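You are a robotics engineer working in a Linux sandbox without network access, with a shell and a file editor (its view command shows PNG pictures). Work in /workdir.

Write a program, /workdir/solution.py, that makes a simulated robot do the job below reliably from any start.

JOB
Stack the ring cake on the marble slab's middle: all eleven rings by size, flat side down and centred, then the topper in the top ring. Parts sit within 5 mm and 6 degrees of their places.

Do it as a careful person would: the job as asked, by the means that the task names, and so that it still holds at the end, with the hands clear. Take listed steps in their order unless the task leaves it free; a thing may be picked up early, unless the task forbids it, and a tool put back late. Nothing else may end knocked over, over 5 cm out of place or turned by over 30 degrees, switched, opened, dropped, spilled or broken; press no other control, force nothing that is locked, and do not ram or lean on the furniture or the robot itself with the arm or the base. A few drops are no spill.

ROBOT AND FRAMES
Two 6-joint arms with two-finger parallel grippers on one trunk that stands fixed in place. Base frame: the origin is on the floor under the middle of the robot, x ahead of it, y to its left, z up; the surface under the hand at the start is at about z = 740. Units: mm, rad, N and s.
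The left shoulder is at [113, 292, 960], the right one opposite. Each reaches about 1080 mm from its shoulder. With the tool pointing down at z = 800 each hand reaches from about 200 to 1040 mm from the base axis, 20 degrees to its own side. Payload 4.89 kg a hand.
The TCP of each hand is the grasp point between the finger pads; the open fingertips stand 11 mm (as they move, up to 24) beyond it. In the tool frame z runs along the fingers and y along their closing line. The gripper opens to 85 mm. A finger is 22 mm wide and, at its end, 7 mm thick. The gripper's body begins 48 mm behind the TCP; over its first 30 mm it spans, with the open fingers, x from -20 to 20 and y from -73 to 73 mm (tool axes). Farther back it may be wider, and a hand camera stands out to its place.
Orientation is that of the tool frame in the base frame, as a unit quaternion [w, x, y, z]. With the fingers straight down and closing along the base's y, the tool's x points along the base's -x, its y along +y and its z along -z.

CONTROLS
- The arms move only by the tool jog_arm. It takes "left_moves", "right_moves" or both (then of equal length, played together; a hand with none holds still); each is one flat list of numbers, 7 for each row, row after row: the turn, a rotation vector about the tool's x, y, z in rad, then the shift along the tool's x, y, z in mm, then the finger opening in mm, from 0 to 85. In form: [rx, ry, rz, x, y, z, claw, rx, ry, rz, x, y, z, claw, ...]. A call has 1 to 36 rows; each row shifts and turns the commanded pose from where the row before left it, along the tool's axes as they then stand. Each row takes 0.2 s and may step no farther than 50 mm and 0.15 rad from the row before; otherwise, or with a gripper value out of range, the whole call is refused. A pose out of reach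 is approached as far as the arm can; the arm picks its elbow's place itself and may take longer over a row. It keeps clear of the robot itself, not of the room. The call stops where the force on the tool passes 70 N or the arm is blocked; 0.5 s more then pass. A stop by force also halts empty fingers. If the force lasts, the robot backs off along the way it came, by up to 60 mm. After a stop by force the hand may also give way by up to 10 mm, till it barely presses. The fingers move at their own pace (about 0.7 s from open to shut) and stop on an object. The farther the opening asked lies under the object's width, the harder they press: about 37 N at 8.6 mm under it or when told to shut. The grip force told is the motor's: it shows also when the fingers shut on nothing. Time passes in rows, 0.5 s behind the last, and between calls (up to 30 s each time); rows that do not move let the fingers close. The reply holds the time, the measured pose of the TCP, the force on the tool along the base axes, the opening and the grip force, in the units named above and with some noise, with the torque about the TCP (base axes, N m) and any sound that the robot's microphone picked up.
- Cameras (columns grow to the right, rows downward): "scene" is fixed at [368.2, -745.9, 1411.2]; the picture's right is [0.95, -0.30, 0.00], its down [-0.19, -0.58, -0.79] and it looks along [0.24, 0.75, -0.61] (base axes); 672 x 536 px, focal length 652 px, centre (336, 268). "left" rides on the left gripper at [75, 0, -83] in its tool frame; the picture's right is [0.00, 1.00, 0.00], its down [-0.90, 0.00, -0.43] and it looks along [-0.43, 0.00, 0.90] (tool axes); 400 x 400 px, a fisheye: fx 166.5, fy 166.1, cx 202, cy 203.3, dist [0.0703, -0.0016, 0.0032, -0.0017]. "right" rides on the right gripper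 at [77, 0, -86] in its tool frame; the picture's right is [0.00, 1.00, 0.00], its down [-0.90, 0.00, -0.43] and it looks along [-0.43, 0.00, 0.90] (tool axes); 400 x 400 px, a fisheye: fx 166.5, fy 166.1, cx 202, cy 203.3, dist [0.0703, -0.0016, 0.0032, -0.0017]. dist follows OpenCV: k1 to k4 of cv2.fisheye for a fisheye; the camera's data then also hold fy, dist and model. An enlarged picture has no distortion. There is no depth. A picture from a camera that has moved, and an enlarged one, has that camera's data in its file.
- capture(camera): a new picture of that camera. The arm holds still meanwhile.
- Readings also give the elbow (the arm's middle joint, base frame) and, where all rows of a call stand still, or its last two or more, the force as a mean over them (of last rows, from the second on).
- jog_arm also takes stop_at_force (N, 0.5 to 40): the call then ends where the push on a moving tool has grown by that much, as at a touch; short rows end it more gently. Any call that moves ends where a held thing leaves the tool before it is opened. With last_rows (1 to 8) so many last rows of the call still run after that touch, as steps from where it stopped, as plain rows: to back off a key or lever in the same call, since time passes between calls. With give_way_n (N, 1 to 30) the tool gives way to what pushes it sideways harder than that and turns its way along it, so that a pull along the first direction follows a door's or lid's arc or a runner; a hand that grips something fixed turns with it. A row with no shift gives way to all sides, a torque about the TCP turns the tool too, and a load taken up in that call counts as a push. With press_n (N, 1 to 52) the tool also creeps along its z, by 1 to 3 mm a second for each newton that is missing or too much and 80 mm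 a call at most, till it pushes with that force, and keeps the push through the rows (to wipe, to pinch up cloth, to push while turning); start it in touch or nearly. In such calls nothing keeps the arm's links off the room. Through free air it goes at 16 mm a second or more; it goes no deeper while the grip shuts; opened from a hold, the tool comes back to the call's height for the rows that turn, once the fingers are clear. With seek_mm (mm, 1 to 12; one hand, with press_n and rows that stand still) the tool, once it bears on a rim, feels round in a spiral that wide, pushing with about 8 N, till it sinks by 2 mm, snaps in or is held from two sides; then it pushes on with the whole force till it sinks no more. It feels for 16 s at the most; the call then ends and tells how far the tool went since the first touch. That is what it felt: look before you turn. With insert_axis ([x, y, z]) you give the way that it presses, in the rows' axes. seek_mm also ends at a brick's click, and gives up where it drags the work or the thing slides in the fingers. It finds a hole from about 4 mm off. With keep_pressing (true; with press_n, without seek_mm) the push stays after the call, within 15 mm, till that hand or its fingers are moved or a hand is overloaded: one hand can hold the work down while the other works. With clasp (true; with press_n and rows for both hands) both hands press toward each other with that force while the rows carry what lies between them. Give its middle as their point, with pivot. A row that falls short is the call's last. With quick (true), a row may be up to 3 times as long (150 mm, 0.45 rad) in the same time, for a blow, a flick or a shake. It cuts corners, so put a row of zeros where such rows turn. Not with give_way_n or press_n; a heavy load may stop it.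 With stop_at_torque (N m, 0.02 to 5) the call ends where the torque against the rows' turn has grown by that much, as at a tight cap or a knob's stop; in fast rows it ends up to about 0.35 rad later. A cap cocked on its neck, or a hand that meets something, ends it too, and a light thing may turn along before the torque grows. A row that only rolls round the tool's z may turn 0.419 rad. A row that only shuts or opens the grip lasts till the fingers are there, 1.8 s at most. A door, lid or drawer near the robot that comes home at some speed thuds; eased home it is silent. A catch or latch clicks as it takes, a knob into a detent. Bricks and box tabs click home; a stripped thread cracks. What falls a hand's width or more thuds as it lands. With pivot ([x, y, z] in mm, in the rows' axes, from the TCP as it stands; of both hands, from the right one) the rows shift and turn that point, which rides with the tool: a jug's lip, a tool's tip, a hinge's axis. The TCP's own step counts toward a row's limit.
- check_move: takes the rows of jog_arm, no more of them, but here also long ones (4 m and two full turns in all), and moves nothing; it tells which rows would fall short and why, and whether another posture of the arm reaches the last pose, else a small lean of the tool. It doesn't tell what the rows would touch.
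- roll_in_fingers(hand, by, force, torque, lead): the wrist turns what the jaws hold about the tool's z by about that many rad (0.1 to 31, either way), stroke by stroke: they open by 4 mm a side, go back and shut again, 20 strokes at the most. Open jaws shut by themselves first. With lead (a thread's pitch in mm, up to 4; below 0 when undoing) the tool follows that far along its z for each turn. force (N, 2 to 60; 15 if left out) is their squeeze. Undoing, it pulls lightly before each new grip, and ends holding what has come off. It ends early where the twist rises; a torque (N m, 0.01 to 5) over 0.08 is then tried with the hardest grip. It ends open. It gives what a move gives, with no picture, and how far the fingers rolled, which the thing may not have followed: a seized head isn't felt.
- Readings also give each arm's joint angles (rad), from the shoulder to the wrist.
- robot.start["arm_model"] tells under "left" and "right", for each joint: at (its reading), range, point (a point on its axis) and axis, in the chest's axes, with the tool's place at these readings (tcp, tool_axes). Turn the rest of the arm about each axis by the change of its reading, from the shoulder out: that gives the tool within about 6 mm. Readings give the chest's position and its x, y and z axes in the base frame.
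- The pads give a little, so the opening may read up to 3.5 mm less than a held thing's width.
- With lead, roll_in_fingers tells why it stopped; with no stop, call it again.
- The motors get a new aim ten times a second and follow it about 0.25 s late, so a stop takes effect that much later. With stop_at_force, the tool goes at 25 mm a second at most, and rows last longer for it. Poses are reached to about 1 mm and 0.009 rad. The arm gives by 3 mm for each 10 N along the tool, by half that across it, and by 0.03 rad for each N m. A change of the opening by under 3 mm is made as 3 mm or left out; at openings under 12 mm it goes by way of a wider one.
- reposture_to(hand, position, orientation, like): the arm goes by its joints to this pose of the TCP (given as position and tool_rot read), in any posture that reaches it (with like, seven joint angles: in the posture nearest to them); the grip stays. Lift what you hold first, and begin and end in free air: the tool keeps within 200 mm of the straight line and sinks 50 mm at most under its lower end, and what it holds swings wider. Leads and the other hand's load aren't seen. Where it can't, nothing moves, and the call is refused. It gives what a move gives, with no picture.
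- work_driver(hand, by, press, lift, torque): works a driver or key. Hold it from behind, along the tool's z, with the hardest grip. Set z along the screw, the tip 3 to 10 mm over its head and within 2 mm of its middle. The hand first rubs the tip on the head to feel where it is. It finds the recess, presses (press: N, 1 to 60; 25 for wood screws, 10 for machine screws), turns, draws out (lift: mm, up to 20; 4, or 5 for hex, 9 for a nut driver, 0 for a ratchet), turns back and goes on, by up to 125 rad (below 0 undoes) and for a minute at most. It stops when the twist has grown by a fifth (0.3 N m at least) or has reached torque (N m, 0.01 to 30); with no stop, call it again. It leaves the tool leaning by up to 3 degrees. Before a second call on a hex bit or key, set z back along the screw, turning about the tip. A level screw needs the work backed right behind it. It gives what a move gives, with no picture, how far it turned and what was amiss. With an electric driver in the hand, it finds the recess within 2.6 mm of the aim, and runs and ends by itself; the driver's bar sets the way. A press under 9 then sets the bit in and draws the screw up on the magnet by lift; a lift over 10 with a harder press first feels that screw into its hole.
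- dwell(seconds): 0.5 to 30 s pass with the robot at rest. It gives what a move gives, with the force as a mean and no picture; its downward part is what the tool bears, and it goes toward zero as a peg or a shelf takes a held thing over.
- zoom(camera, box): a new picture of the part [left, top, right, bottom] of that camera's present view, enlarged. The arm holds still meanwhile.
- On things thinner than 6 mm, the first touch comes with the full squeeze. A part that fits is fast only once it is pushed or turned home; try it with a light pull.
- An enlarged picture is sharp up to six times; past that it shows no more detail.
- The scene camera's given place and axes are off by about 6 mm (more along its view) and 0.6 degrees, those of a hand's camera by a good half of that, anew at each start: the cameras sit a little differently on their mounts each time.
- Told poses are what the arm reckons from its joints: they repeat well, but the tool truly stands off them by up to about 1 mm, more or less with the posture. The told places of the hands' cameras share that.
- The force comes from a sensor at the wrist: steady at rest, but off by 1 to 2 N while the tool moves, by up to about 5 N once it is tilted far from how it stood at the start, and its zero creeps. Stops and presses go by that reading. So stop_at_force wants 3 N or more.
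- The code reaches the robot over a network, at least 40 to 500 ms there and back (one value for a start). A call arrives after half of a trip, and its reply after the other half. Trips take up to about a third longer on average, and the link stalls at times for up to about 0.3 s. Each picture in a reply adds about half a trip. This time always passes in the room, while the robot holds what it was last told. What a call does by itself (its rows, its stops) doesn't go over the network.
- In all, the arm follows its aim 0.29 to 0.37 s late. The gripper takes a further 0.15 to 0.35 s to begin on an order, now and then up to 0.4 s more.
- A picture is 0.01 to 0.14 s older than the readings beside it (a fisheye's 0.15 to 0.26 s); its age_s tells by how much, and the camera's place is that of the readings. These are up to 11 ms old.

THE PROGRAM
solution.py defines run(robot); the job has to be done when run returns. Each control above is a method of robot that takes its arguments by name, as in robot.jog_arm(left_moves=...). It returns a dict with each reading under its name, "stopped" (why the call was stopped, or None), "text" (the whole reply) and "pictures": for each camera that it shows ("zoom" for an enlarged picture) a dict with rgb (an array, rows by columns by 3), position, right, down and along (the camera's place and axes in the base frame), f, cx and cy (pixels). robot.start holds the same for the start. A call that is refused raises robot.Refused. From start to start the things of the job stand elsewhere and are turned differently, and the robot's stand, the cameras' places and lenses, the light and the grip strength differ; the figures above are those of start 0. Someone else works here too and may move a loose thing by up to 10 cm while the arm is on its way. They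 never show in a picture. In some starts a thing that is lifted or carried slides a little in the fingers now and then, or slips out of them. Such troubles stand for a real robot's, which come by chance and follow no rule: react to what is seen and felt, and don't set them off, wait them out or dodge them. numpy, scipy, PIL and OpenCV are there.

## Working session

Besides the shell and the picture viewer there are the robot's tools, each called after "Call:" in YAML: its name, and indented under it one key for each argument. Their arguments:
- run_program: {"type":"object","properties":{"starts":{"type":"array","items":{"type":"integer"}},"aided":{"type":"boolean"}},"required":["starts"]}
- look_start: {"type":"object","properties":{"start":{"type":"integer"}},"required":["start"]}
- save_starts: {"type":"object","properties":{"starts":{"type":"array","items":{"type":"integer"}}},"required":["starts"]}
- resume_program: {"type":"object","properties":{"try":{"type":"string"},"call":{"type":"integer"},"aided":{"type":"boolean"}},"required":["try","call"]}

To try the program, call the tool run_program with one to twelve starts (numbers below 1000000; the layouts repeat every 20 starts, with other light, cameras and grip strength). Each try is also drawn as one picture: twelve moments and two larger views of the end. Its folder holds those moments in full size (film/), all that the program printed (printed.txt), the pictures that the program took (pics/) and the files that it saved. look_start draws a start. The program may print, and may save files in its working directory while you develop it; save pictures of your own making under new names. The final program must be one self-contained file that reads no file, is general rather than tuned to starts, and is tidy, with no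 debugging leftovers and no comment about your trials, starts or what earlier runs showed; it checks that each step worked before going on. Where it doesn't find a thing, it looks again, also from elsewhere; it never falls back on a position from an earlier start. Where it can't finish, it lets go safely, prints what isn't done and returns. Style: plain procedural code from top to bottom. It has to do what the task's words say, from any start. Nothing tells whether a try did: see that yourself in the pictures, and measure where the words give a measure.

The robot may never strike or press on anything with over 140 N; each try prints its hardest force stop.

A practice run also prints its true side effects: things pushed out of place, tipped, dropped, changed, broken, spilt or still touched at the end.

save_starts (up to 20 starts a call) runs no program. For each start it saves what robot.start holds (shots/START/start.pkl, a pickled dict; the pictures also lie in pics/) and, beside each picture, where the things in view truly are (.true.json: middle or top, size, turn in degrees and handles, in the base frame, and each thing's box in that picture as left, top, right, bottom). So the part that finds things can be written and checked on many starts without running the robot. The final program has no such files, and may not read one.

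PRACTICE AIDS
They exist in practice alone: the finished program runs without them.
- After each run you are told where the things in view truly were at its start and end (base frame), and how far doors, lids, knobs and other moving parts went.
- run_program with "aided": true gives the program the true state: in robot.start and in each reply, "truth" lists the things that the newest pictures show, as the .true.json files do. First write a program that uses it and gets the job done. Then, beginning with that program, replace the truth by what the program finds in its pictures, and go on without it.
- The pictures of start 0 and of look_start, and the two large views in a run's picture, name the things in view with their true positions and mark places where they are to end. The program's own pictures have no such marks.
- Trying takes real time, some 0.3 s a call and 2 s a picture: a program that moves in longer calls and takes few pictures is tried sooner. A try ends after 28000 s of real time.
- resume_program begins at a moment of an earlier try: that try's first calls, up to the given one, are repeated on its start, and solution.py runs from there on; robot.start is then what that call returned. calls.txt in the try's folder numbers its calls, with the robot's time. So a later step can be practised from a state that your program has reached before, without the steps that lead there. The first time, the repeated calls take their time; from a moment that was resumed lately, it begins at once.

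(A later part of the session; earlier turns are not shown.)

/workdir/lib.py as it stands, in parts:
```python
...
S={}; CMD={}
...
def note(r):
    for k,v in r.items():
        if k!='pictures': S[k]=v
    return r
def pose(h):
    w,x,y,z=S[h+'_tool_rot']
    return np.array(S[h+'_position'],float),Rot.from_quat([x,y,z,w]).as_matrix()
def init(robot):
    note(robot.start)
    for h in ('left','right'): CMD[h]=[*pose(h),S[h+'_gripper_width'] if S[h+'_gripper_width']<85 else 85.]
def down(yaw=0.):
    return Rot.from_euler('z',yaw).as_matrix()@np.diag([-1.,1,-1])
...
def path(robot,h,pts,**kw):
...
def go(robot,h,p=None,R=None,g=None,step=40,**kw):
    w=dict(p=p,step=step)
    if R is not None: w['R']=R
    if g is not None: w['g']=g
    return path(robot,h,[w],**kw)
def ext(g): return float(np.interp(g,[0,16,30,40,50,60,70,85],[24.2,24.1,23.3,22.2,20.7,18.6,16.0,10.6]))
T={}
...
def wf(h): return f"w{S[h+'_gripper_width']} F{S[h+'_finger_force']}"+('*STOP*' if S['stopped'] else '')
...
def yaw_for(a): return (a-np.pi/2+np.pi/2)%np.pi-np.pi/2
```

```bash
cd /workdir; cat >> lib.py <<'E'
LOG=open('log.txt','w')
def log(*a,end='\n'): print(*a,end=end,file=LOG,flush=True)
ID={}
def learn(r):
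    rings=[t for t in r.get('truth',[]) if t['name']=='cake ring']
    for t in r.get('truth',[]):
        if t['name']!='cake ring': T[t['name'].split()[0]]=t
    for t in rings:
        T[int(np.ceil(max(t['size'][:2])/10-0.15)*10)]=t
def clearance(d,a):
    c=np.array(T[d]['centre'][:2]); u=np.array([np.cos(a),np.sin(a)]); f=c+u*(d/2+12)
    cl=min([np.linalg.norm(f-t['centre'][:2])-t['size'][0]/2 for k,t in T.items() if (isinstance(k,int) and k!=d and np.linalg.norm(c-t['centre'][:2])>20) or k=='chocolate']+[40])
    for k in ('grey','black'):
        t=T[k]; y=np.radians(t['yaw']); q=f-t['centre'][:2]; q=np.array([q@[np.cos(y),np.sin(y)],q@[-np.sin(y),np.cos(y)]])
        m=np.min(np.array(t['size'][:2])/2-np.abs(q))
        if m>-40: cl=min(cl,m-4)
    return cl
def survey(robot):
    init(robot); learn(robot.start)
    for h in ('left','right'):
        if not all(k in T for k in (150,140,130,120,110,100,90,80,'grey','black')):
            go(robot,h,[700,300 if h=='left' else -300,1000]); learn(robot.capture(camera=h)); learn(robot.capture(camera='scene'))
E
cat lib.py > solution.py; cat >> solution.py <<'E'
rng=np.random.default_rng(1)
def hold(robot,h,d,g):
    while True:
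        a=rng.uniform(0,2*np.pi)
        if clearance(d,a)>17 and (h=='right' or np.sin(a)<0.3): break
    u=np.array([np.cos(a),np.sin(a),0]); c0=np.array(T[d]['centre']); y0=T[d]['yaw']
    log(h,d,'cmd',g,'ph %.0f'%abs((np.degrees(a)-y0+11.25)%22.5-11.25),end=': ')
    p=np.array(T[d]['centre'][:2]+[768.1])+u*(d/2-8.0); R=down(yaw_for(a))
    path(robot,h,[dict(p=p+Z*70,R=R,g=26),dict(p=p+Z*4)])
    go(robot,h,p-Z*4,step=2,stop_at_force=4)
    p[2]=pose(h)[0][2]+0.7
    path(robot,h,[dict(p=p,g=20),dict(g=g),dict(p=p+Z*4,step=4),dict(p=p+Z*84,step=10)]); log(wf(h),end='|')
    if S['stopped']: go(robot,h,p+Z*84,step=10); log(wf(h),end='|')
    for i in range(3):
        note(robot.dwell(seconds=0.5)); log(wf(h),end='|')
    learn(robot.capture(camera=h)); t=T[d]; log(' tilt',t['tilt'],'dz',t['centre'][2]-c0[2],end=' ')
    go(robot,h,p+Z*0.5,step=10); log(wf(h),end='|')
    if S['stopped']: go(robot,h,p+Z*0.5,step=10)
    path(robot,h,[dict(g=18),dict(g=26),dict(p=p+Z*70)])
    learn(robot.capture(camera=h)); t=T[d]; log(' ->',t['size'][:2],np.array(t['centre'])-c0,t['yaw']-y0,t['tilt'])
    return t['tilt']<2 and min(t['size'][:2])>0.96*d
def run(robot):
    survey(robot)
    rng.bit_generator.advance(int(T['marble']['centre'][0]))
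    for h,ds in (('right',(140,120,110)),('left',(150,130,100))):
        o='left' if h=='right' else 'right'
        go(robot,o,[450,350 if o=='left' else -350,950])
        for d in ds:
            for g in (12,12,11.5,11.5,11):
                if not hold(robot,h,d,g): break
E
```

```text
(no output)
```

Call:
run_program:
  starts: [1,2,3,7]
  aided: true

```text
start 1: the program ran to its end; ended at 483 s after 303 calls; force stops 0; side effects: cake ring0 broken; picture: runs/015_start1/film.png
truly, at the start (base frame, mm): marble cake slab middle [626.0, 20.0, 749.0], turned -87.0 degrees; cake ring middle [746.0, 375.0, 752.0], turned 90.0 degrees; cake ring middle [748.0, -321.0, 752.0], turned 130.0 degrees; cake ring middle [622.0, 245.0, 752.0], turned 170.0 degrees; cake ring middle [618.0, -181.0, 752.0], turned -150.0 degrees; cake ring middle [764.0, -171.0, 752.0], turned -110.0 degrees; cake ring middle [770.0, 225.0, 752.0], turned -70.0 degrees; cake ring middle [613.0, -355.0, 752.0], turned -30.0 degrees; cake ring middle [600.0, 405.0, 752.0], turned 10.0 degrees; cake ring middle [746.0, 375.0, 752.0], turned 50.0 degrees; cake ring middle [748.0, -321.0, 752.0], turned 90.0 degrees; cake ring middle [622.0, 245.0, 752.0], turned 130.0 degrees; chocolate topper middle [563.0, -271.0, 765.0], turned 90.0 degrees; grey baking sheet middle [688.0, 315.0, 744.0], turned -90.0 degrees; black baking sheet middle [688.0, -255.0, 744.0], turned -90.0 degrees
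truly, at the end (base frame, mm): marble cake slab middle [626.0, 20.0, 749.0], turned -87.0 degrees; cake ring middle [747.0, 362.0, 752.0], turned 90.0 degrees; cake ring middle [756.0, -324.0, 752.0], turned 128.0 degrees; cake ring middle [633.0, 241.0, 752.0], turned 165.0 degrees; cake ring middle [634.0, -189.0, 752.0], turned -154.0 degrees; cake ring middle [767.0, -171.0, 752.0], turned -115.0 degrees; cake ring middle [772.0, 221.0, 752.0], turned -69.0 degrees; cake ring middle [613.0, -355.0, 752.0], turned -30.0 degrees; cake ring middle [600.0, 405.0, 752.0], turned 10.0 degrees; cake ring middle [751.0, 363.0, 752.0], turned 48.0 degrees; cake ring middle [748.0, -321.0, 752.0], turned 90.0 degrees; cake ring middle [624.0, 244.0, 752.0], turned 130.0 degrees; chocolate topper middle [563.0, -271.0, 765.0], turned 90.0 degrees; grey baking sheet middle [688.0, 315.0, 744.0], turned -90.0 degrees; ring cake leaflet middle [966.0, 15.0, 873.0], turned -92.0 degrees; black baking sheet middle [688.0, -255.0, 744.0], turned -90.0 degrees

start 2: the program ran to its end; ended at 524 s after 303 calls; force stops 0; side effects: cake ring0 broken; picture: runs/015_start2/film.png
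truly, at the start (base frame, mm): marble cake slab middle [599.0, -29.0, 749.0], turned -95.0 degrees; cake ring middle [742.0, 319.0, 752.0], turned 90.0 degrees; cake ring middle [748.0, -371.0, 752.0], turned 130.0 degrees; cake ring middle [619.0, 188.0, 752.0], turned 170.0 degrees; cake ring middle [618.0, -231.0, 752.0], turned -150.0 degrees; cake ring middle [764.0, -221.0, 752.0], turned -110.0 degrees; cake ring middle [767.0, 169.0, 752.0], turned -70.0 degrees; cake ring middle [613.0, -405.0, 752.0], turned -30.0 degrees; cake ring middle [597.0, 366.0, 752.0], turned -110.0 degrees; cake ring middle [742.0, 319.0, 752.0], turned 50.0 degrees; cake ring middle [748.0, -371.0, 752.0], turned 90.0 degrees; cake ring middle [619.0, 188.0, 752.0], turned 130.0 degrees; chocolate topper middle [563.0, -321.0, 765.0], turned 90.0 degrees; grey baking sheet middle [684.0, 258.0, 744.0], turned -90.0 degrees; black baking sheet middle [688.0, -305.0, 744.0], turned -90.0 degrees
truly, at the end (base frame, mm): marble cake slab middle [599.0, -29.0, 749.0], turned -95.0 degrees; cake ring middle [733.0, 308.0, 748.0], turned 94.0 degrees; cake ring middle [751.0, -371.0, 752.0], turned 133.0 degrees; cake ring middle [622.0, 185.0, 752.0], turned 169.0 degrees; cake ring middle [640.0, -282.0, 752.0], turned -150.0 degrees; cake ring middle [766.0, -222.0, 752.0], turned -112.0 degrees; cake ring middle [761.0, 168.0, 752.0], turned -68.0 degrees; cake ring middle [613.0, -405.0, 752.0], turned -30.0 degrees; cake ring middle [597.0, 366.0, 752.0], turned -110.0 degrees; cake ring middle [731.0, 313.0, 752.0], turned 47.0 degrees; cake ring middle [748.0, -371.0, 752.0], turned 90.0 degrees; cake ring middle [621.0, 186.0, 752.0], turned 130.0 degrees; chocolate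 topper middle [563.0, -321.0, 765.0], turned 90.0 degrees; grey baking sheet middle [684.0, 258.0, 744.0], turned -90.0 degrees; ring cake leaflet middle [969.0, -27.0, 873.0], turned -89.0 degrees; black baking sheet middle [688.0, -305.0, 744.0], turned -90.0 degrees

start 3: the program ran to its end; ended at 570 s after 305 calls; force stops 0; side effects: cake ring5 broken; picture: runs/015_start3/film.png
truly, at the start (base frame, mm): marble cake slab middle [622.0, 24.0, 749.0], turned -86.0 degrees; cake ring middle [736.0, 392.0, 752.0], turned 93.0 degrees; cake ring middle [750.0, -330.0, 752.0], turned 129.0 degrees; cake ring middle [619.0, 255.0, 752.0], turned 173.0 degrees; cake ring middle [624.0, -187.0, 752.0], turned -151.0 degrees; cake ring middle [770.0, -181.0, 752.0], turned -111.0 degrees; cake ring middle [768.0, 243.0, 752.0], turned -67.0 degrees; cake ring middle [614.0, -361.0, 752.0], turned -31.0 degrees; cake ring middle [588.0, 414.0, 752.0], turned 13.0 degrees; cake ring middle [736.0, 392.0, 752.0], turned 53.0 degrees; cake ring middle [750.0, -330.0, 752.0], turned 89.0 degrees; cake ring middle [619.0, 255.0, 752.0], turned 133.0 degrees; chocolate topper middle [566.0, -275.0, 765.0], turned 89.0 degrees; black baking sheet middle [692.0, -263.0, 744.0], turned -91.0 degrees; grey baking sheet middle [681.0, 329.0, 744.0], turned -87.0 degrees; ring cake leaflet middle [967.0, -6.0, 873.0], turned -89.0 degrees
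truly, at the end (base frame, mm): marble cake slab middle [622.0, 24.0, 749.0], turned -86.0 degrees; cake ring middle [739.0, 393.0, 752.0], turned 92.0 degrees; cake ring middle [750.0, -331.0, 752.0], turned 133.0 degrees; cake ring middle [630.0, 254.0, 752.0], turned 168.0 degrees; cake ring middle [622.0, -186.0, 752.0], turned -152.0 degrees; cake ring middle [762.0, -176.0, 752.0], turned -113.0 degrees; cake ring middle [759.0, 232.0, 748.0], turned -69.0 degrees; cake ring middle [614.0, -361.0, 752.0], turned -31.0 degrees; cake ring middle [588.0, 414.0, 752.0], turned 13.0 degrees; cake ring middle [739.0, 388.0, 752.0], turned 53.0 degrees; cake ring middle [750.0, -330.0, 752.0], turned 89.0 degrees; cake ring middle [619.0, 255.0, 752.0], turned 133.0 degrees; chocolate topper middle [567.0, -275.0, 765.0], turned 89.0 degrees; grey baking sheet middle [681.0, 329.0, 744.0], turned -87.0 degrees; ring cake leaflet middle [967.0, -6.0, 873.0], turned -89.0 degrees; black baking sheet middle [692.0, -263.0, 744.0], turned -91.0 degrees

start 7: the program ran to its end; ended at 493 s after 295 calls; force stops 1, the hardest at 70 N; side effects: cake ring0 broken; cake ring2 broken; cake ring3 broken; picture: runs/015_start7/film.png
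truly, at the start (base frame, mm): marble cake slab middle [546.0, -78.0, 749.0], turned -83.0 degrees; cake ring middle [695.0, 290.0, 752.0], turned 91.0 degrees; cake ring middle [698.0, -421.0, 752.0], turned 130.0 degrees; cake ring middle [574.0, 157.0, 752.0], turned 171.0 degrees; cake ring middle [568.0, -281.0, 752.0], turned -150.0 degrees; cake ring middle [714.0, -271.0, 752.0], turned -110.0 degrees; cake ring middle [723.0, 140.0, 752.0], turned -69.0 degrees; cake ring middle [563.0, -455.0, 752.0], turned -30.0 degrees; cake ring middle [549.0, 316.0, 752.0], turned 11.0 degrees; cake ring middle [695.0, 290.0, 752.0], turned 51.0 degrees; cake ring middle [698.0, -421.0, 752.0], turned 90.0 degrees; cake ring middle [574.0, 157.0, 752.0], turned 131.0 degrees; chocolate topper middle [513.0, -371.0, 765.0], turned 90.0 degrees; grey baking sheet middle [639.0, 228.0, 744.0], turned -89.0 degrees; black baking sheet middle [638.0, -355.0, 744.0], turned -90.0 degrees; ring cake leaflet middle [918.0, -148.0, 873.0], turned -91.0 degrees
truly, at the end (base frame, mm): marble cake slab middle [546.0, -78.0, 749.0], turned -83.0 degrees; cake ring middle [666.0, 284.0, 749.0], turned 103.0 degrees; cake ring middle [700.0, -417.0, 752.0], turned 131.0 degrees; cake ring middle [573.0, 156.0, 752.0], turned 172.0 degrees; cake ring middle [575.0, -247.0, 748.0], turned -148.0 degrees; cake ring middle [714.0, -266.0, 752.0], turned -109.0 degrees; cake ring middle [725.0, 137.0, 752.0], turned -71.0 degrees; cake ring middle [563.0, -454.0, 752.0], turned -30.0 degrees; cake ring middle [549.0, 316.0, 752.0], turned 11.0 degrees; cake ring middle [684.0, 284.0, 752.0], turned 55.0 degrees; cake ring middle [699.0, -419.0, 752.0], turned 89.0 degrees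; cake ring middle [574.0, 157.0, 752.0], turned 131.0 degrees; chocolate topper middle [513.0, -369.0, 765.0], turned 90.0 degrees; grey baking sheet middle [639.0, 228.0, 744.0], turned -89.0 degrees; black baking sheet middle [639.0, -354.0, 744.0], turned -90.0 degrees; ring cake leaflet middle [918.0, -148.0, 873.0], turned -91.0 degrees
```

```bash
cd /workdir; for s in 1 2 3 7; do echo "start $s"; sed -e 's/ cmd / /; s/right/R/; s/left/L/; s/\.0\b//g; s/  */ /g' runs/015_start$s/log.txt | python3 -c "
import sys,re
for l in sys.stdin:
    a,b=l.split(':',1); p=b.split('|')
    print(a,p[0].strip(),'|',p[-3],'|',p[-2].strip(),'|',p[-1].strip(), 'EV' if any(float(m)>15 for m in re.findall(r'[wF]([\d.]+)',b)) else '')
"; done
```

```text
start 1
R 140 12 ph 9 w12.9 F5.7 | w12.9 F4.4 | tilt 5 dz 78 w12.9 F4.5 | -> [140, 140] [2. 0. 0.] 1 0 
R 140 12 ph 6 w13.7 F6.8 | w13.3 F6.2 | tilt 2 dz 82 w13.3 F6.2 | -> [140, 140] [0. 1. 0.] -1 0 
R 140 11.5 ph 1 w13.3 F8.5 | w13.3 F8 | tilt 1 dz 83 w13.3 F7.2 | -> [140, 140] [ 0. -1. 0.] 0 0 
R 140 11.5 ph 9 w12.9 F6.5 | w13.3 F6.2 | tilt 5 dz 80 w13.3 F5.8 | -> [140, 140] [ 6. -2. 0.] -1 0 
R 140 11 ph 3 w12.9 F7.6 | w12.9 F8 | tilt 1 dz 83 w12.9 F8.1 | -> [140, 140] [ 0. -1. 0.] -1 0 
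R 120 12 ph 1 w13.7 F6.2 | w13.7 F6.7 | tilt 0 dz 83 w13.7 F6.4 | -> [120, 120] [ 0. -1. 0.] 0 0 
R 120 12 ph 7 w13.7 F5.3 | w13.7 F5.8 | tilt 1 dz 84 w13.7 F5.8 | -> [120, 120] [ 4. -4. 0.] -3 0 
R 120 11.5 ph 8 w12.9 F5.6 | w13.3 F5.2 | tilt 5 dz 80 w13.3 F5.3 | -> [120, 120] [10. 3. 0.] 1 0 
R 120 11.5 ph 1 w13.3 F5.4 | w13.3 F6.3 | tilt 0 dz 84 w13.3 F6.1 | -> [120, 120] [-1. -1. 0.] 0 0 
R 120 11 ph 9 w12.9 F6.5 | w12.6 F5.6 | tilt 0 dz 83 w12.9 F6 | -> [120, 120] [ 3. -5. 0.] -2 0 
R 110 12 ph 4 w13.7 F7 | w13.7 F7.1 | tilt 1 dz 84 w13.7 F6.7 | -> [110, 110] [-1. 0. 0.] -1 0 
R 110 12 ph 4 w13.7 F5.9 | w13.7 F6 | tilt 1 dz 84 w13.7 F5.9 | -> [110, 110] [0. 1. 0.] -1 0 
R 110 11.5 ph 5 w13.7 F7.4 | w13.3 F7.8 | tilt 0 dz 84 w13.3 F7.7 | -> [110, 110] [3. 0. 0.] -2 0 
R 110 11.5 ph 7 w13.3 F7.1 | w13.3 F6.3 | tilt 1 dz 83 w13.3 F6.2 | -> [110, 110] [ 1. -2. 0.] 0 0 
R 110 11 ph 1 w13.3 F9.4 | w12.9 F8.7 | tilt 0 dz 83 w12.9 F8.5 | -> [110, 110] [0. 1. 0.] -1 0 
L 150 12 ph 2 w13.7 F5.7 | w13.7 F5.7 | tilt 3 dz 81 w13.7 F5.5 | -> [150, 150] [ 1. -1. 0.] 0 0 
L 150 12 ph 9 w13.7 F6.6 | w13.3 F5.6 | tilt 26 dz 54 w13.7 F4*STOP* | -> [150, 150] [ 0. -2. 0.] 2 0 
L 150 11.5 ph 7 w12.9 F7.3 | w12.9 F5.8 | tilt 2 dz 82 w12.9 F5.8 | -> [150, 150] [-1. -5. 0.] 0 0 
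L 150 11.5 ph 0 w13.7 F7.5 | w13.3 F6.4 | tilt 1 dz 83 w13.3 F7 | -> [150, 150] [-4. -5. 0.] 0 0 
L 150 11 ph 4 w13.3 F9.6 | w12.9 F5.6 | tilt 1 dz 82 w12.9 F6.3 | -> [150, 150] [5. 0. 0.] -2 0 
L 130 12 ph 5 w13.7 F4.8 | w13.7 F4.8 | tilt 1 dz 83 w13.7 F5.1 | -> [130, 130] [1. 1. 0.] -1 0 
L 130 12 ph 3 w13.7 F6.5 | w13.7 F7 | tilt 1 dz 83 w13.7 F6.6 | -> [130, 130] [-1. -1. 0.] 0 0 
L 130 11.5 ph 6 w13.3 F6.8 | w13.3 F7.2 | tilt 1 dz 83 w13.3 F5.8 | -> [130, 130] [-1. -1. 0.] -1 0 
L 130 11.5 ph 6 w13.3 F7.6 | w12.9 F7.1 | tilt 1 dz 83 w13.3 F6.6 | -> [130, 130] [ 5. -2. 0.] -1 0 
L 130 11 ph 11 w12.6 F5.2 | w12.6 F5.1 | tilt 5 dz 79 w12.6 F5.7 | -> [130, 130] [7. 0. 0.] -2 0 
L 100 12 ph 2 w13.7 F6.7 | w13.7 F6.1 | tilt 0 dz 83 w13.7 F6.4 | -> [100, 100] [1. 0. 0.] 0 0 
L 100 12 ph 2 w13.7 F7 | w13.7 F7.1 | tilt 0 dz 84 w13.7 F6 | -> [100, 100] [ 1. -1. 0.] -1 0 
L 100 11.5 ph 1 w13.3 F7.7 | w13.3 F7.1 | tilt 0 dz 84 w13.3 F7.2 | -> [100, 100] [ 0. -1. 0.] 0 0 
L 100 11.5 ph 2 w13.3 F6.9 | w13.3 F7.2 | tilt 0 dz 84 w12.9 F7.1 | -> [100, 100] [ 0. -1. 0.] 2 0 
L 100 11 ph 1 w12.9 F7.7 | w12.9 F7.5 | tilt 0 dz 84 w12.9 F7.4 | -> [100, 100] [ 0. -1. 0.] 0 0 
start 2
R 140 12 ph 8 w13.3 F6.4 | w13.3 F5.9 | tilt 3 dz 81 w13.3 F6.2 | -> [140, 140] [1. 1. 0.] 1 0 
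R 140 12 ph 5 w13.6 F9.1 | w13.6 F8.3 | tilt 1 dz 83 w13.6 F8.4 | -> [140, 140] [1. 1. 0.] 1 0 
R 140 11.5 ph 7 w13.3 F7.8 | w13.3 F8.7 | tilt 1 dz 83 w13.3 F8.1 | -> [140, 140] [0. 0. 0.] -1 0 
R 140 11.5 ph 11 w12.7 F6.1 | w12.7 F5.5 | tilt 1 dz 83 w12.7 F6.2 | -> [140, 140] [ 1. -1. 0.] 2 0 
R 140 11 ph 11 w12.1 F7 | w12.4 F6.8 | tilt 0 dz 83 w12.1 F6.2 | -> [140, 140] [ 0. -1. 0.] 0 0 
R 120 12 ph 10 w13.3 F6.3 | w13.3 F5.8 | tilt 1 dz 83 w13.3 F5.6 | -> [120, 120] [-1. 0. 0.] -1 0 
R 120 12 ph 5 w13.6 F9.3 | w13.6 F8.9 | tilt 0 dz 83 w13.6 F8.8 | -> [120, 120] [ 1. -1. 0.] 1 0 
R 120 11.5 ph 10 w12.7 F8 | w12.7 F6.3 | tilt 0 dz 83 w12.7 F6.6 | -> [120, 120] [ 2. -1. 0.] 0 0 
R 120 11.5 ph 9 w13.3 F7.5 | w13.3 F6.8 | tilt 1 dz 83 w13.3 F7 | -> [120, 120] [ 0. -1. 0.] 0 0 
R 120 11 ph 8 w13.3 F7.1 | w13.3 F7.4 | tilt 0 dz 83 w13.3 F7.5 | -> [120, 120] [2. 1. 0.] 0 0 
R 110 12 ph 7 w13.6 F7.4 | w13.6 F7.5 | tilt 0 dz 83 w13.6 F7.3 | -> [110, 110] [-1. -1. 0.] 0 0 
R 110 12 ph 11 w13.6 F6 | w13.3 F5.3 | tilt 1 dz 84 w13.6 F5.5 | -> [110, 110] [1. 1. 0.] 0 0 
R 110 11.5 ph 9 w13.3 F9.7 | w13.3 F10.1 | tilt 0 dz 83 w13.6 F7.4 | -> [110, 110] [2. 0. 0.] -2 0 
R 110 11.5 ph 2 w13.6 F9.1 | w13.6 F9.3 | tilt 0 dz 84 w13.6 F9.5 | -> [110, 110] [-1. 0. 0.] 0 0 
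R 110 11 ph 8 w13.3 F9.6 | w13.3 F9.4 | tilt 0 dz 83 w13.3 F10 | -> [110, 110] [ 1. -1. 0.] 0 0 
L 150 12 ph 9 w11.2 F0.1*STOP* | w11.5 F0 | tilt 0 dz 0 w12.1 F0.2 | -> [150, 150] [ -8. -13. -4.] 5 0 
L 150 12 ph 6 w13.3 F7.8 | w13.3 F7.3 | tilt 2 dz 82 w13.3 F7.9 | -> [150, 150] [0. 1. 0.] -1 0 
L 150 11.5 ph 2 w13.6 F9.6 | w13.3 F9 | tilt 1 dz 84 w13.3 F9.9 | -> [150, 150] [0. 1. 0.] 1 0 
L 150 11.5 ph 6 w13.3 F7 | w13.3 F7.5 | tilt 3 dz 81 w13.3 F6.5 | -> [150, 150] [-1. -1. 0.] -1 0 
L 150 11 ph 1 w12.7 F11.6 | w12.7 F10 | tilt 0 dz 84 w12.7 F10.7 | -> [150, 150] [0. 1. 0.] 0 0 
L 130 12 ph 9 w13.3 F4.2 | w13.3 F4.6 | tilt 3 dz 81 w13.3 F4.1 | -> [130, 130] [ 1. -1. 0.] 1 0 
L 130 12 ph 7 w13.6 F6.2 | w13.6 F6.2 | tilt 2 dz 82 w13.6 F6.5 | -> [130, 130] [ 0. -1. 0.] -1 0 
L 130 11.5 ph 7 w13.3 F9.5 | w13.3 F9.5 | tilt 1 dz 83 w13.3 F9.4 | -> [130, 130] [1. 0. 0.] -1 0 
L 130 11.5 ph 3 w13.6 F10 | w13.6 F10.2 | tilt 0 dz 83 w13.6 F10.2 | -> [130, 130] [1. 0. 0.] 0 0 
L 130 11 ph 2 w13.3 F12.8 | w13.3 F10.1 | tilt 0 dz 84 w13.3 F10.3 | -> [130, 130] [ 0. -1. 0.] 0 0 
L 100 12 ph 5 w13.9 F9.2 | w13.6 F8.5 | tilt 0 dz 84 w13.6 F8.5 | -> [100, 100] [-1. 0. 0.] 1 0 
L 100 12 ph 5 w13.6 F8.8 | w13.6 F8.5 | tilt 0 dz 84 w13.6 F8.6 | -> [100, 100] [-3. 0. 0.] 0 0 
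L 100 11.5 ph 5 w13.6 F9.8 | w13.6 F7.6 | tilt 0 dz 83 w13.6 F8 | -> [100, 100] [-1. -1. 0.] 0 0 
L 100 11.5 ph 6 w13.6 F6.9 | w13.6 F7.3 | tilt 0 dz 83 w13.6 F7.1 | -> [100, 100] [-1. 0. 0.] 0 0 
L 100 11 ph 7 w13.3 F10.9 | w13.3 F10.2 | tilt 11 dz 71 w13.3 F11.7 | -> [100, 100] [0. 0. 0.] 1 0 
start 3
R 140 12 ph 4 w14 F5.1 | w14 F4.9 | tilt 2 dz 82 w14 F5.3 | -> [140, 140] [0. 1. 0.] -1 0 
R 140 12 ph 3 w14 F5.7 | w14 F5.3 | tilt 1 dz 82 w14 F5.9 | -> [140, 140] [-1. 1. 0.] 0 0 
R 140 11.5 ph 1 w14 F6.8 | w13.6 F5.9 | tilt 1 dz 83 w13.6 F6.3 | -> [140, 140] [-1. 0. 0.] 1 0 
R 140 11.5 ph 8 w13.2 F4.2 | w13.2 F3.8 | tilt 10 dz 73 w12.8 F3.7 | -> [140, 140] [ 3. -2. 0.] 3 0 
R 140 11 ph 6 w12.8 F3.9 | w12.8 F4.1 | tilt 5 dz 77 w12.8 F4.6 | -> [140, 140] [-1. -1. 0.] 1 0 
R 120 12 ph 0 w14 F5.4 | w14 F5.4 | tilt 1 dz 83 w14 F5.6 | -> [120, 120] [-1. 0. 0.] 0 0 
R 120 12 ph 6 w14 F5.7 | w13.6 F5.4 | tilt 1 dz 82 w13.6 F4.9 | -> [120, 120] [0. 1. 0.] -1 0 
R 120 11.5 ph 7 w13.2 F5.1 | w13.2 F5.2 | tilt 2 dz 82 w13.2 F5.5 | -> [120, 120] [1. 0. 0.] 0 0 
R 120 11.5 ph 9 w13.6 F6.1 | w13.2 F4.8 | tilt 2 dz 82 w13.2 F5.4 | -> [120, 120] [-2. -1. 0.] 1 0 
R 120 11 ph 7 w13.2 F5.7 | w13.2 F6.7 | tilt 1 dz 83 w13.2 F5.9 | -> [120, 120] [0. 1. 0.] -1 0 
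R 110 12 ph 10 w13.6 F3.2 | w13.6 F3.4 | tilt 1 dz 83 w13.6 F3.5 | -> [110, 110] [-2. 1. 0.] -1 0 
R 110 12 ph 6 w14 F5.1 | w14 F4.9 | tilt 1 dz 83 w14 F4.8 | -> [110, 110] [-2. 2. 0.] 3 0 
R 110 11.5 ph 5 w14 F6.9 | w13.6 F6.4 | tilt 0 dz 83 w13.6 F6.7 | -> [110, 110] [-3. 0. 0.] -1 0 
R 110 11.5 ph 5 w14 F6.6 | w13.6 F6.6 | tilt 0 dz 83 w13.6 F6.5 | -> [110, 110] [-1. 2. 0.] -2 0 
R 110 11 ph 5 w13.6 F7.6 | w13.6 F6.7 | tilt 0 dz 83 w13.6 F7.6 | -> [110, 110] [0. 0. 0.] -1 0 
L 150 12 ph 3 w14 F4.9 | w14 F5.8 | tilt 23 dz 55 w14 F4.5*STOP* | -> [150, 150] [1. 0. 0.] -1 0 
L 150 12 ph 4 w14 F5.9 | w14 F5.1 | tilt 2 dz 81 w14 F5 | -> [150, 150] [1. 1. 0.] -1 0 
L 150 11.5 ph 10 w13.2 F5 | w13.2 F5.3 | tilt 23 dz 55 w13.2 F4.8*STOP* | -> [150, 150] [1. 0. 0.] 1 0 
L 150 11.5 ph 7 w13.2 F5.1 | w12.8 F5 | tilt 4 dz 79 w13.2 F5 | -> [150, 150] [0. 0. 0.] 0 0 
L 150 11 ph 0 w14 F9.4 | w13.6 F6.4 | tilt 1 dz 83 w13.6 F6.8 | -> [150, 150] [0. 0. 0.] 0 0 
L 130 12 ph 5 w14 F5.8 | w13.6 F5.1 | tilt 2 dz 82 w13.6 F4.9 | -> [130, 130] [ 1. -1. 0.] 1 0 
L 130 12 ph 9 w13.2 F4.3 | w13.2 F4.2 | tilt 6 dz 79 w13.2 F4.3 | -> [130, 130] [2. 2. 0.] -2 0 
L 130 11.5 ph 0 w14 F6.3 | w13.6 F6 | tilt 1 dz 83 w13.6 F5.7 | -> [130, 130] [-1. 0. 0.] 1 0 
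L 130 11.5 ph 10 w13.2 F5.2 | w12.8 F3.6 | tilt 4 dz 79 w12.8 F3.8 | -> [130, 130] [ 0. -1. 0.] -1 0 
L 130 11 ph 10 w13.2 F5.8 | w12.8 F6 | tilt 4 dz 80 w13.2 F5.7 | -> [130, 130] [ 9. -1. 0.] -4 0 
L 100 12 ph 3 w14 F5.3 | w14 F4.9 | tilt 1 dz 84 w14 F5 | -> [100, 100] [1. 0. 0.] 0 0 
L 100 12 ph 2 w14 F5.1 | w14 F5.3 | tilt 0 dz 83 w14 F5.4 | -> [100, 100] [1. 0. 0.] -2 0 
L 100 11.5 ph 1 w14 F6.8 | w13.6 F6.5 | tilt 0 dz 83 w13.6 F6.5 | -> [100, 100] [ 1. -1. 0.] -1 0 
L 100 11.5 ph 4 w13.6 F6.5 | w13.6 F6.6 | tilt 0 dz 83 w13.6 F6.3 | -> [100, 100] [0. 0. 0.] -2 0 
L 100 11 ph 4 w11.2 F0.1*STOP* | w11.2 F0 | tilt 0 dz 0 w11.2 F0.3 | -> [100, 100] [-12. -10. -4.] 3 0 
start 7
R 140 12 ph 6 w13.4 F6.9 | w13.4 F6.6 | tilt 1 dz 83 w13.4 F6.6 | -> [140, 140] [-1. 0. 0.] 0 0 
R 140 12 ph 6 w13.1 F5.8 | w13.1 F6 | tilt 1 dz 82 w13.1 F6.6 | -> [140, 140] [0. 0. 0.] 0 0 
R 140 11.5 ph 6 w13.1 F7.7 | w13.1 F7.5 | tilt 1 dz 83 w12.8 F6.7 | -> [140, 140] [1. 0. 0.] 0 0 
R 140 11.5 ph 1 w13.1 F7.9 | w13.1 F7.7 | tilt 1 dz 85 w13.1 F7.9 | -> [140, 140] [3. 7. 0.] 0 0 
R 140 11 ph 9 w12.5 F7.1 | w12.5 F6.6 | tilt 0 dz 84 w12.5 F6.7 | -> [140, 140] [-1. -4. 0.] 1 0 
R 120 12 ph 4 w13.4 F8.6 | w13.1 F7.5 | tilt 1 dz 83 w13.1 F7.4 | -> [120, 120] [ 0. -1. 0.] 0 0 
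R 120 12 ph 8 w12.2 F0*STOP* | w12.2 F0.1 | tilt 0 dz 0 w12.2 F0.1 | -> [120, 120] [-18. 29. -2.] 6 1 
R 120 11.5 ph 10 w9.6 F0*STOP* | w11.5 F0.1 | tilt 2 dz 3 w12.2 F0.6 | -> [120, 120] [22. 12. 0.] -4 1 
R 120 11.5 ph 2 w12.5 F7 | w12.8 F5.4 | tilt 1 dz 84 w12.8 F5.5 | -> [120, 120] [ 3. -6. -2.] 0 2 
R 110 12 ph 4 w13.4 F7.4 | w13.4 F7.5 | tilt 0 dz 84 w13.4 F7.1 | -> [110, 110] [0. 0. 0.] 1 0 
R 110 12 ph 2 w13.4 F7.7 | w13.4 F6.9 | tilt 0 dz 85 w13.4 F7.3 | -> [110, 110] [4. 4. 0.] 0 0 
R 110 11.5 ph 5 w13.1 F8.1 | w13.1 F8.2 | tilt 0 dz 84 w13.1 F8.1 | -> [110, 110] [-1. 1. 0.] 1 0 
R 110 11.5 ph 11 w12.8 F7.3 | w12.8 F7 | tilt 0 dz 84 w12.8 F7.7 | -> [110, 110] [-1. 0. 0.] 0 0 
R 110 11 ph 6 w12.8 F10.3 | w12.5 F9.5 | tilt 0 dz 84 w12.5 F9.5 | -> [110, 110] [-2. -1. 0.] -1 0 
L 150 12 ph 2 w13.4 F7.1 | w13.4 F6.1 | tilt 1 dz 83 w13.4 F6.8 | -> [150, 150] [1. 1. 0.] 0 0 
L 150 12 ph 0 w14.1 F0*STOP* | w11.2 F0 | tilt 0 dz 0 w11.2 F1.2 | -> [150, 150] [-26. 1. -3.] 2 0 
L 150 11.5 ph 6 w11.2 F0.1 | w11.2 F0.2 | tilt 0 dz 0 w11.2 F0 | -> [150, 150] [ 5. -1. 0.] 0 0 
L 150 11.5 ph 11 w13.1 F6.7 | w13.1 F7.4 | tilt 1 dz 83 w13.1 F8 | -> [150, 150] [-7. -3. 0.] 6 0 
L 150 11 ph 4 w12.5 F9.4 | w12.2 F8.4 | tilt 0 dz 84 w12.2 F9 | -> [150, 150] [-2. -4. 0.] 4 0 
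L 130 12 ph 6 w13.1 F7.3 | w13.1 F7 | tilt 1 dz 83 w13.1 F7.7 | -> [130, 130] [ 1. -1. 0.] 0 0 
L 130 12 ph 1 w13.1 F9.6 | w13.4 F5.4 | tilt 1 dz 83 w13.4 F5.8 | -> [130, 130] [1. 0. 0.] 0 0 
L 130 11.5 ph 11 w12.8 F8 | w12.8 F7.5 | tilt 1 dz 83 w12.8 F7.2 | -> [130, 130] [-9. -1. 0.] 4 0 
L 130 11.5 ph 2 w12.8 F8.7 | w12.8 F8.3 | tilt 0 dz 84 w12.8 F8.3 | -> [130, 130] [4. 0. 0.] -1 0 
L 130 11 ph 9 w12.5 F6.3 | w12.2 F6.6 | tilt 1 dz 83 w12.2 F6.2 | -> [130, 130] [2. 1. 0.] -2 0 
L 100 12 ph 0 w13.4 F7.4 | w13.4 F7.2 | tilt 0 dz 84 w13.4 F7.2 | -> [100, 100] [-1. 1. 0.] 1 0 
L 100 12 ph 9 w13.4 F6.9 | w13.1 F6.3 | tilt 0 dz 83 w13.1 F6.6 | -> [100, 100] [-1. -2. 0.] -1 0 
L 100 11.5 ph 1 w13.1 F7.8 | w13.1 F7.9 | tilt 0 dz 84 w13.1 F8.2 | -> [100, 100] [-2. 1. 0.] 1 0 
L 100 11.5 ph 11 w13.1 F7.3 | w13.4 F8.1 | tilt 1 dz 84 w13.1 F7.2 | -> [100, 100] [ 8. -2. 0.] -3 0 
L 100 11 ph 9 w12.8 F8.3 | w12.8 F8.5 | tilt 0 dz 84 w12.8 F9 | -> [100, 100] [-2. -1. 0.] 0 0 
```

```bash
cd /workdir; cat lib.py > solution.py; cat >> solution.py <<'E'
def spread(robot,h,d,over,press):
    gc=2*(np.sqrt((d/2-14.5)**2-49)-13.5); g0=max(gc-7,0); g=min(gc+over,85)
    c0=np.array(T[d]['centre']); R=down(0)
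    log(h,d,'gc %.1f g %.1f'%(gc,g),'press',press,end=': ')
    p=np.array([c0[0],c0[1],744+ext(g0)])
    path(robot,h,[dict(p=p+Z*60,R=R,g=g0),dict(p=p+Z*4)])
    go(robot,h,p-Z*4,step=2,stop_at_force=4)
    zt=pose(h)[0][2]-ext(g0)
    p[2]=zt+ext(g0)+0.3
    path(robot,h,[dict(p=p),dict(g=g)]); log(wf(h),S[h+'_ft_force'][2],end='|')
    if press:
        go(robot,h,p-Z*10,step=1.5,stop_at_force=4); log('tip %.1f'%(pose(h)[0][2]-ext(g)-zt),end='|')
        p=pose(h)[0]
    path(robot,h,[dict(p=p+Z*4,step=4),dict(p=p+Z*30,step=10),dict(),dict()])
    learn(robot.capture(camera=h)); t=T[d]; log(' tilt',t['tilt'],'dz',t['centre'][2]-c0[2],end=' ')
    if t['centre'][2]-c0[2]>10:
        path(robot,h,[dict(p=p+Z*80,step=50),dict(p=p+Z*30,step=50)]*3+[dict(),dict()])
        learn(robot.capture(camera=h)); t=T[d]; log('shake tilt',t['tilt'],'dz',t['centre'][2]-c0[2],end=' ')
    if t['centre'][2]-c0[2]>10: go(robot,h,p+Z*1.5,step=5,stop_at_force=4)
    path(robot,h,[dict(g=g0),dict(p=p+Z*60)])
    learn(robot.capture(camera=h)); t=T[d]; log(' ->',np.array(t['centre'])-c0,t['tilt'])
    return t['tilt']<2
def run(robot):
    survey(robot)
    for h,ds in (('right',(120,110,90)),('left',(130,100,80,70))):
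        o='left' if h=='right' else 'right'
        go(robot,o,[450,350 if o=='left' else -350,950])
        for d in ds:
            for over,press in ((3,0),(3,1),(6,0),(6,1),(9,1),(12,0),(12,1),(18,1)):
                if d>=120 and over>12: continue
                if not spread(robot,h,d,over,press): break
E
```

```text
(no output)
```

Call:
run_program:
  starts: [1,3]
  aided: true

```text
start 1: the program ran to its end; ended at 633 s after 501 calls; force stops 0; side effects: none; picture: runs/016_start1/film.png
truly, at the start (base frame, mm): marble cake slab middle [626.0, 20.0, 749.0], turned -87.0 degrees; cake ring middle [746.0, 375.0, 752.0], turned 90.0 degrees; cake ring middle [748.0, -321.0, 752.0], turned 130.0 degrees; cake ring middle [622.0, 245.0, 752.0], turned 170.0 degrees; cake ring middle [618.0, -181.0, 752.0], turned -150.0 degrees; cake ring middle [764.0, -171.0, 752.0], turned -110.0 degrees; cake ring middle [770.0, 225.0, 752.0], turned -70.0 degrees; cake ring middle [613.0, -355.0, 752.0], turned -30.0 degrees; cake ring middle [600.0, 405.0, 752.0], turned 10.0 degrees; cake ring middle [746.0, 375.0, 752.0], turned 50.0 degrees; cake ring middle [748.0, -321.0, 752.0], turned 90.0 degrees; cake ring middle [622.0, 245.0, 752.0], turned 130.0 degrees; chocolate topper middle [563.0, -271.0, 765.0], turned 90.0 degrees; grey baking sheet middle [688.0, 315.0, 744.0], turned -90.0 degrees; black baking sheet middle [688.0, -255.0, 744.0], turned -90.0 degrees
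truly, at the end (base frame, mm): marble cake slab middle [626.0, 20.0, 749.0], turned -87.0 degrees; cake ring middle [746.0, 375.0, 752.0], turned 90.0 degrees; cake ring middle [748.0, -321.0, 752.0], turned 130.0 degrees; cake ring middle [621.0, 241.0, 752.0], turned 169.0 degrees; cake ring middle [618.0, -181.0, 752.0], turned -146.0 degrees; cake ring middle [761.0, -174.0, 752.0], turned -105.0 degrees; cake ring middle [767.0, 221.0, 752.0], turned -75.0 degrees; cake ring middle [614.0, -358.0, 752.0], turned -33.0 degrees; cake ring middle [600.0, 402.0, 752.0], turned 11.0 degrees; cake ring middle [744.0, 369.0, 752.0], turned 47.0 degrees; cake ring middle [748.0, -321.0, 752.0], turned 90.0 degrees; cake ring middle [622.0, 245.0, 752.0], turned 130.0 degrees; chocolate topper middle [563.0, -271.0, 765.0], turned 90.0 degrees; grey baking sheet middle [688.0, 315.0, 744.0], turned -90.0 degrees; black baking sheet middle [688.0, -255.0, 744.0], turned -90.0 degrees; ring cake leaflet middle [966.0, 15.0, 873.0], turned -92.0 degrees

start 3: the program ran to its end; ended at 748 s after 496 calls; force stops 0; side effects: none; picture: runs/016_start3/film.png
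truly, at the start (base frame, mm): marble cake slab middle [622.0, 24.0, 749.0], turned -86.0 degrees; cake ring middle [736.0, 392.0, 752.0], turned 93.0 degrees; cake ring middle [750.0, -330.0, 752.0], turned 129.0 degrees; cake ring middle [619.0, 255.0, 752.0], turned 173.0 degrees; cake ring middle [624.0, -187.0, 752.0], turned -151.0 degrees; cake ring middle [770.0, -181.0, 752.0], turned -111.0 degrees; cake ring middle [768.0, 243.0, 752.0], turned -67.0 degrees; cake ring middle [614.0, -361.0, 752.0], turned -31.0 degrees; cake ring middle [588.0, 414.0, 752.0], turned 13.0 degrees; cake ring middle [736.0, 392.0, 752.0], turned 53.0 degrees; cake ring middle [750.0, -330.0, 752.0], turned 89.0 degrees; cake ring middle [619.0, 255.0, 752.0], turned 133.0 degrees; chocolate topper middle [566.0, -275.0, 765.0], turned 89.0 degrees; black baking sheet middle [692.0, -263.0, 744.0], turned -91.0 degrees; grey baking sheet middle [681.0, 329.0, 744.0], turned -87.0 degrees; ring cake leaflet middle [967.0, -6.0, 873.0], turned -89.0 degrees
truly, at the end (base frame, mm): marble cake slab middle [622.0, 24.0, 749.0], turned -86.0 degrees; cake ring middle [736.0, 392.0, 752.0], turned 93.0 degrees; cake ring middle [750.0, -330.0, 752.0], turned 129.0 degrees; cake ring middle [618.0, 259.0, 752.0], turned 169.0 degrees; cake ring middle [623.0, -185.0, 752.0], turned -147.0 degrees; cake ring middle [761.0, -181.0, 752.0], turned -110.0 degrees; cake ring middle [769.0, 251.0, 752.0], turned -71.0 degrees; cake ring middle [602.0, -362.0, 752.0], turned -33.0 degrees; cake ring middle [589.0, 416.0, 752.0], turned 12.0 degrees; cake ring middle [741.0, 393.0, 752.0], turned 49.0 degrees; cake ring middle [750.0, -330.0, 752.0], turned 89.0 degrees; cake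 ring middle [619.0, 256.0, 752.0], turned 133.0 degrees; chocolate topper middle [566.0, -275.0, 765.0], turned 89.0 degrees; grey baking sheet middle [681.0, 329.0, 744.0], turned -87.0 degrees; black baking sheet middle [692.0, -263.0, 744.0], turned -91.0 degrees; yellow prep bowl middle [596.0, -713.0, 764.0], turned 90.0 degrees
```

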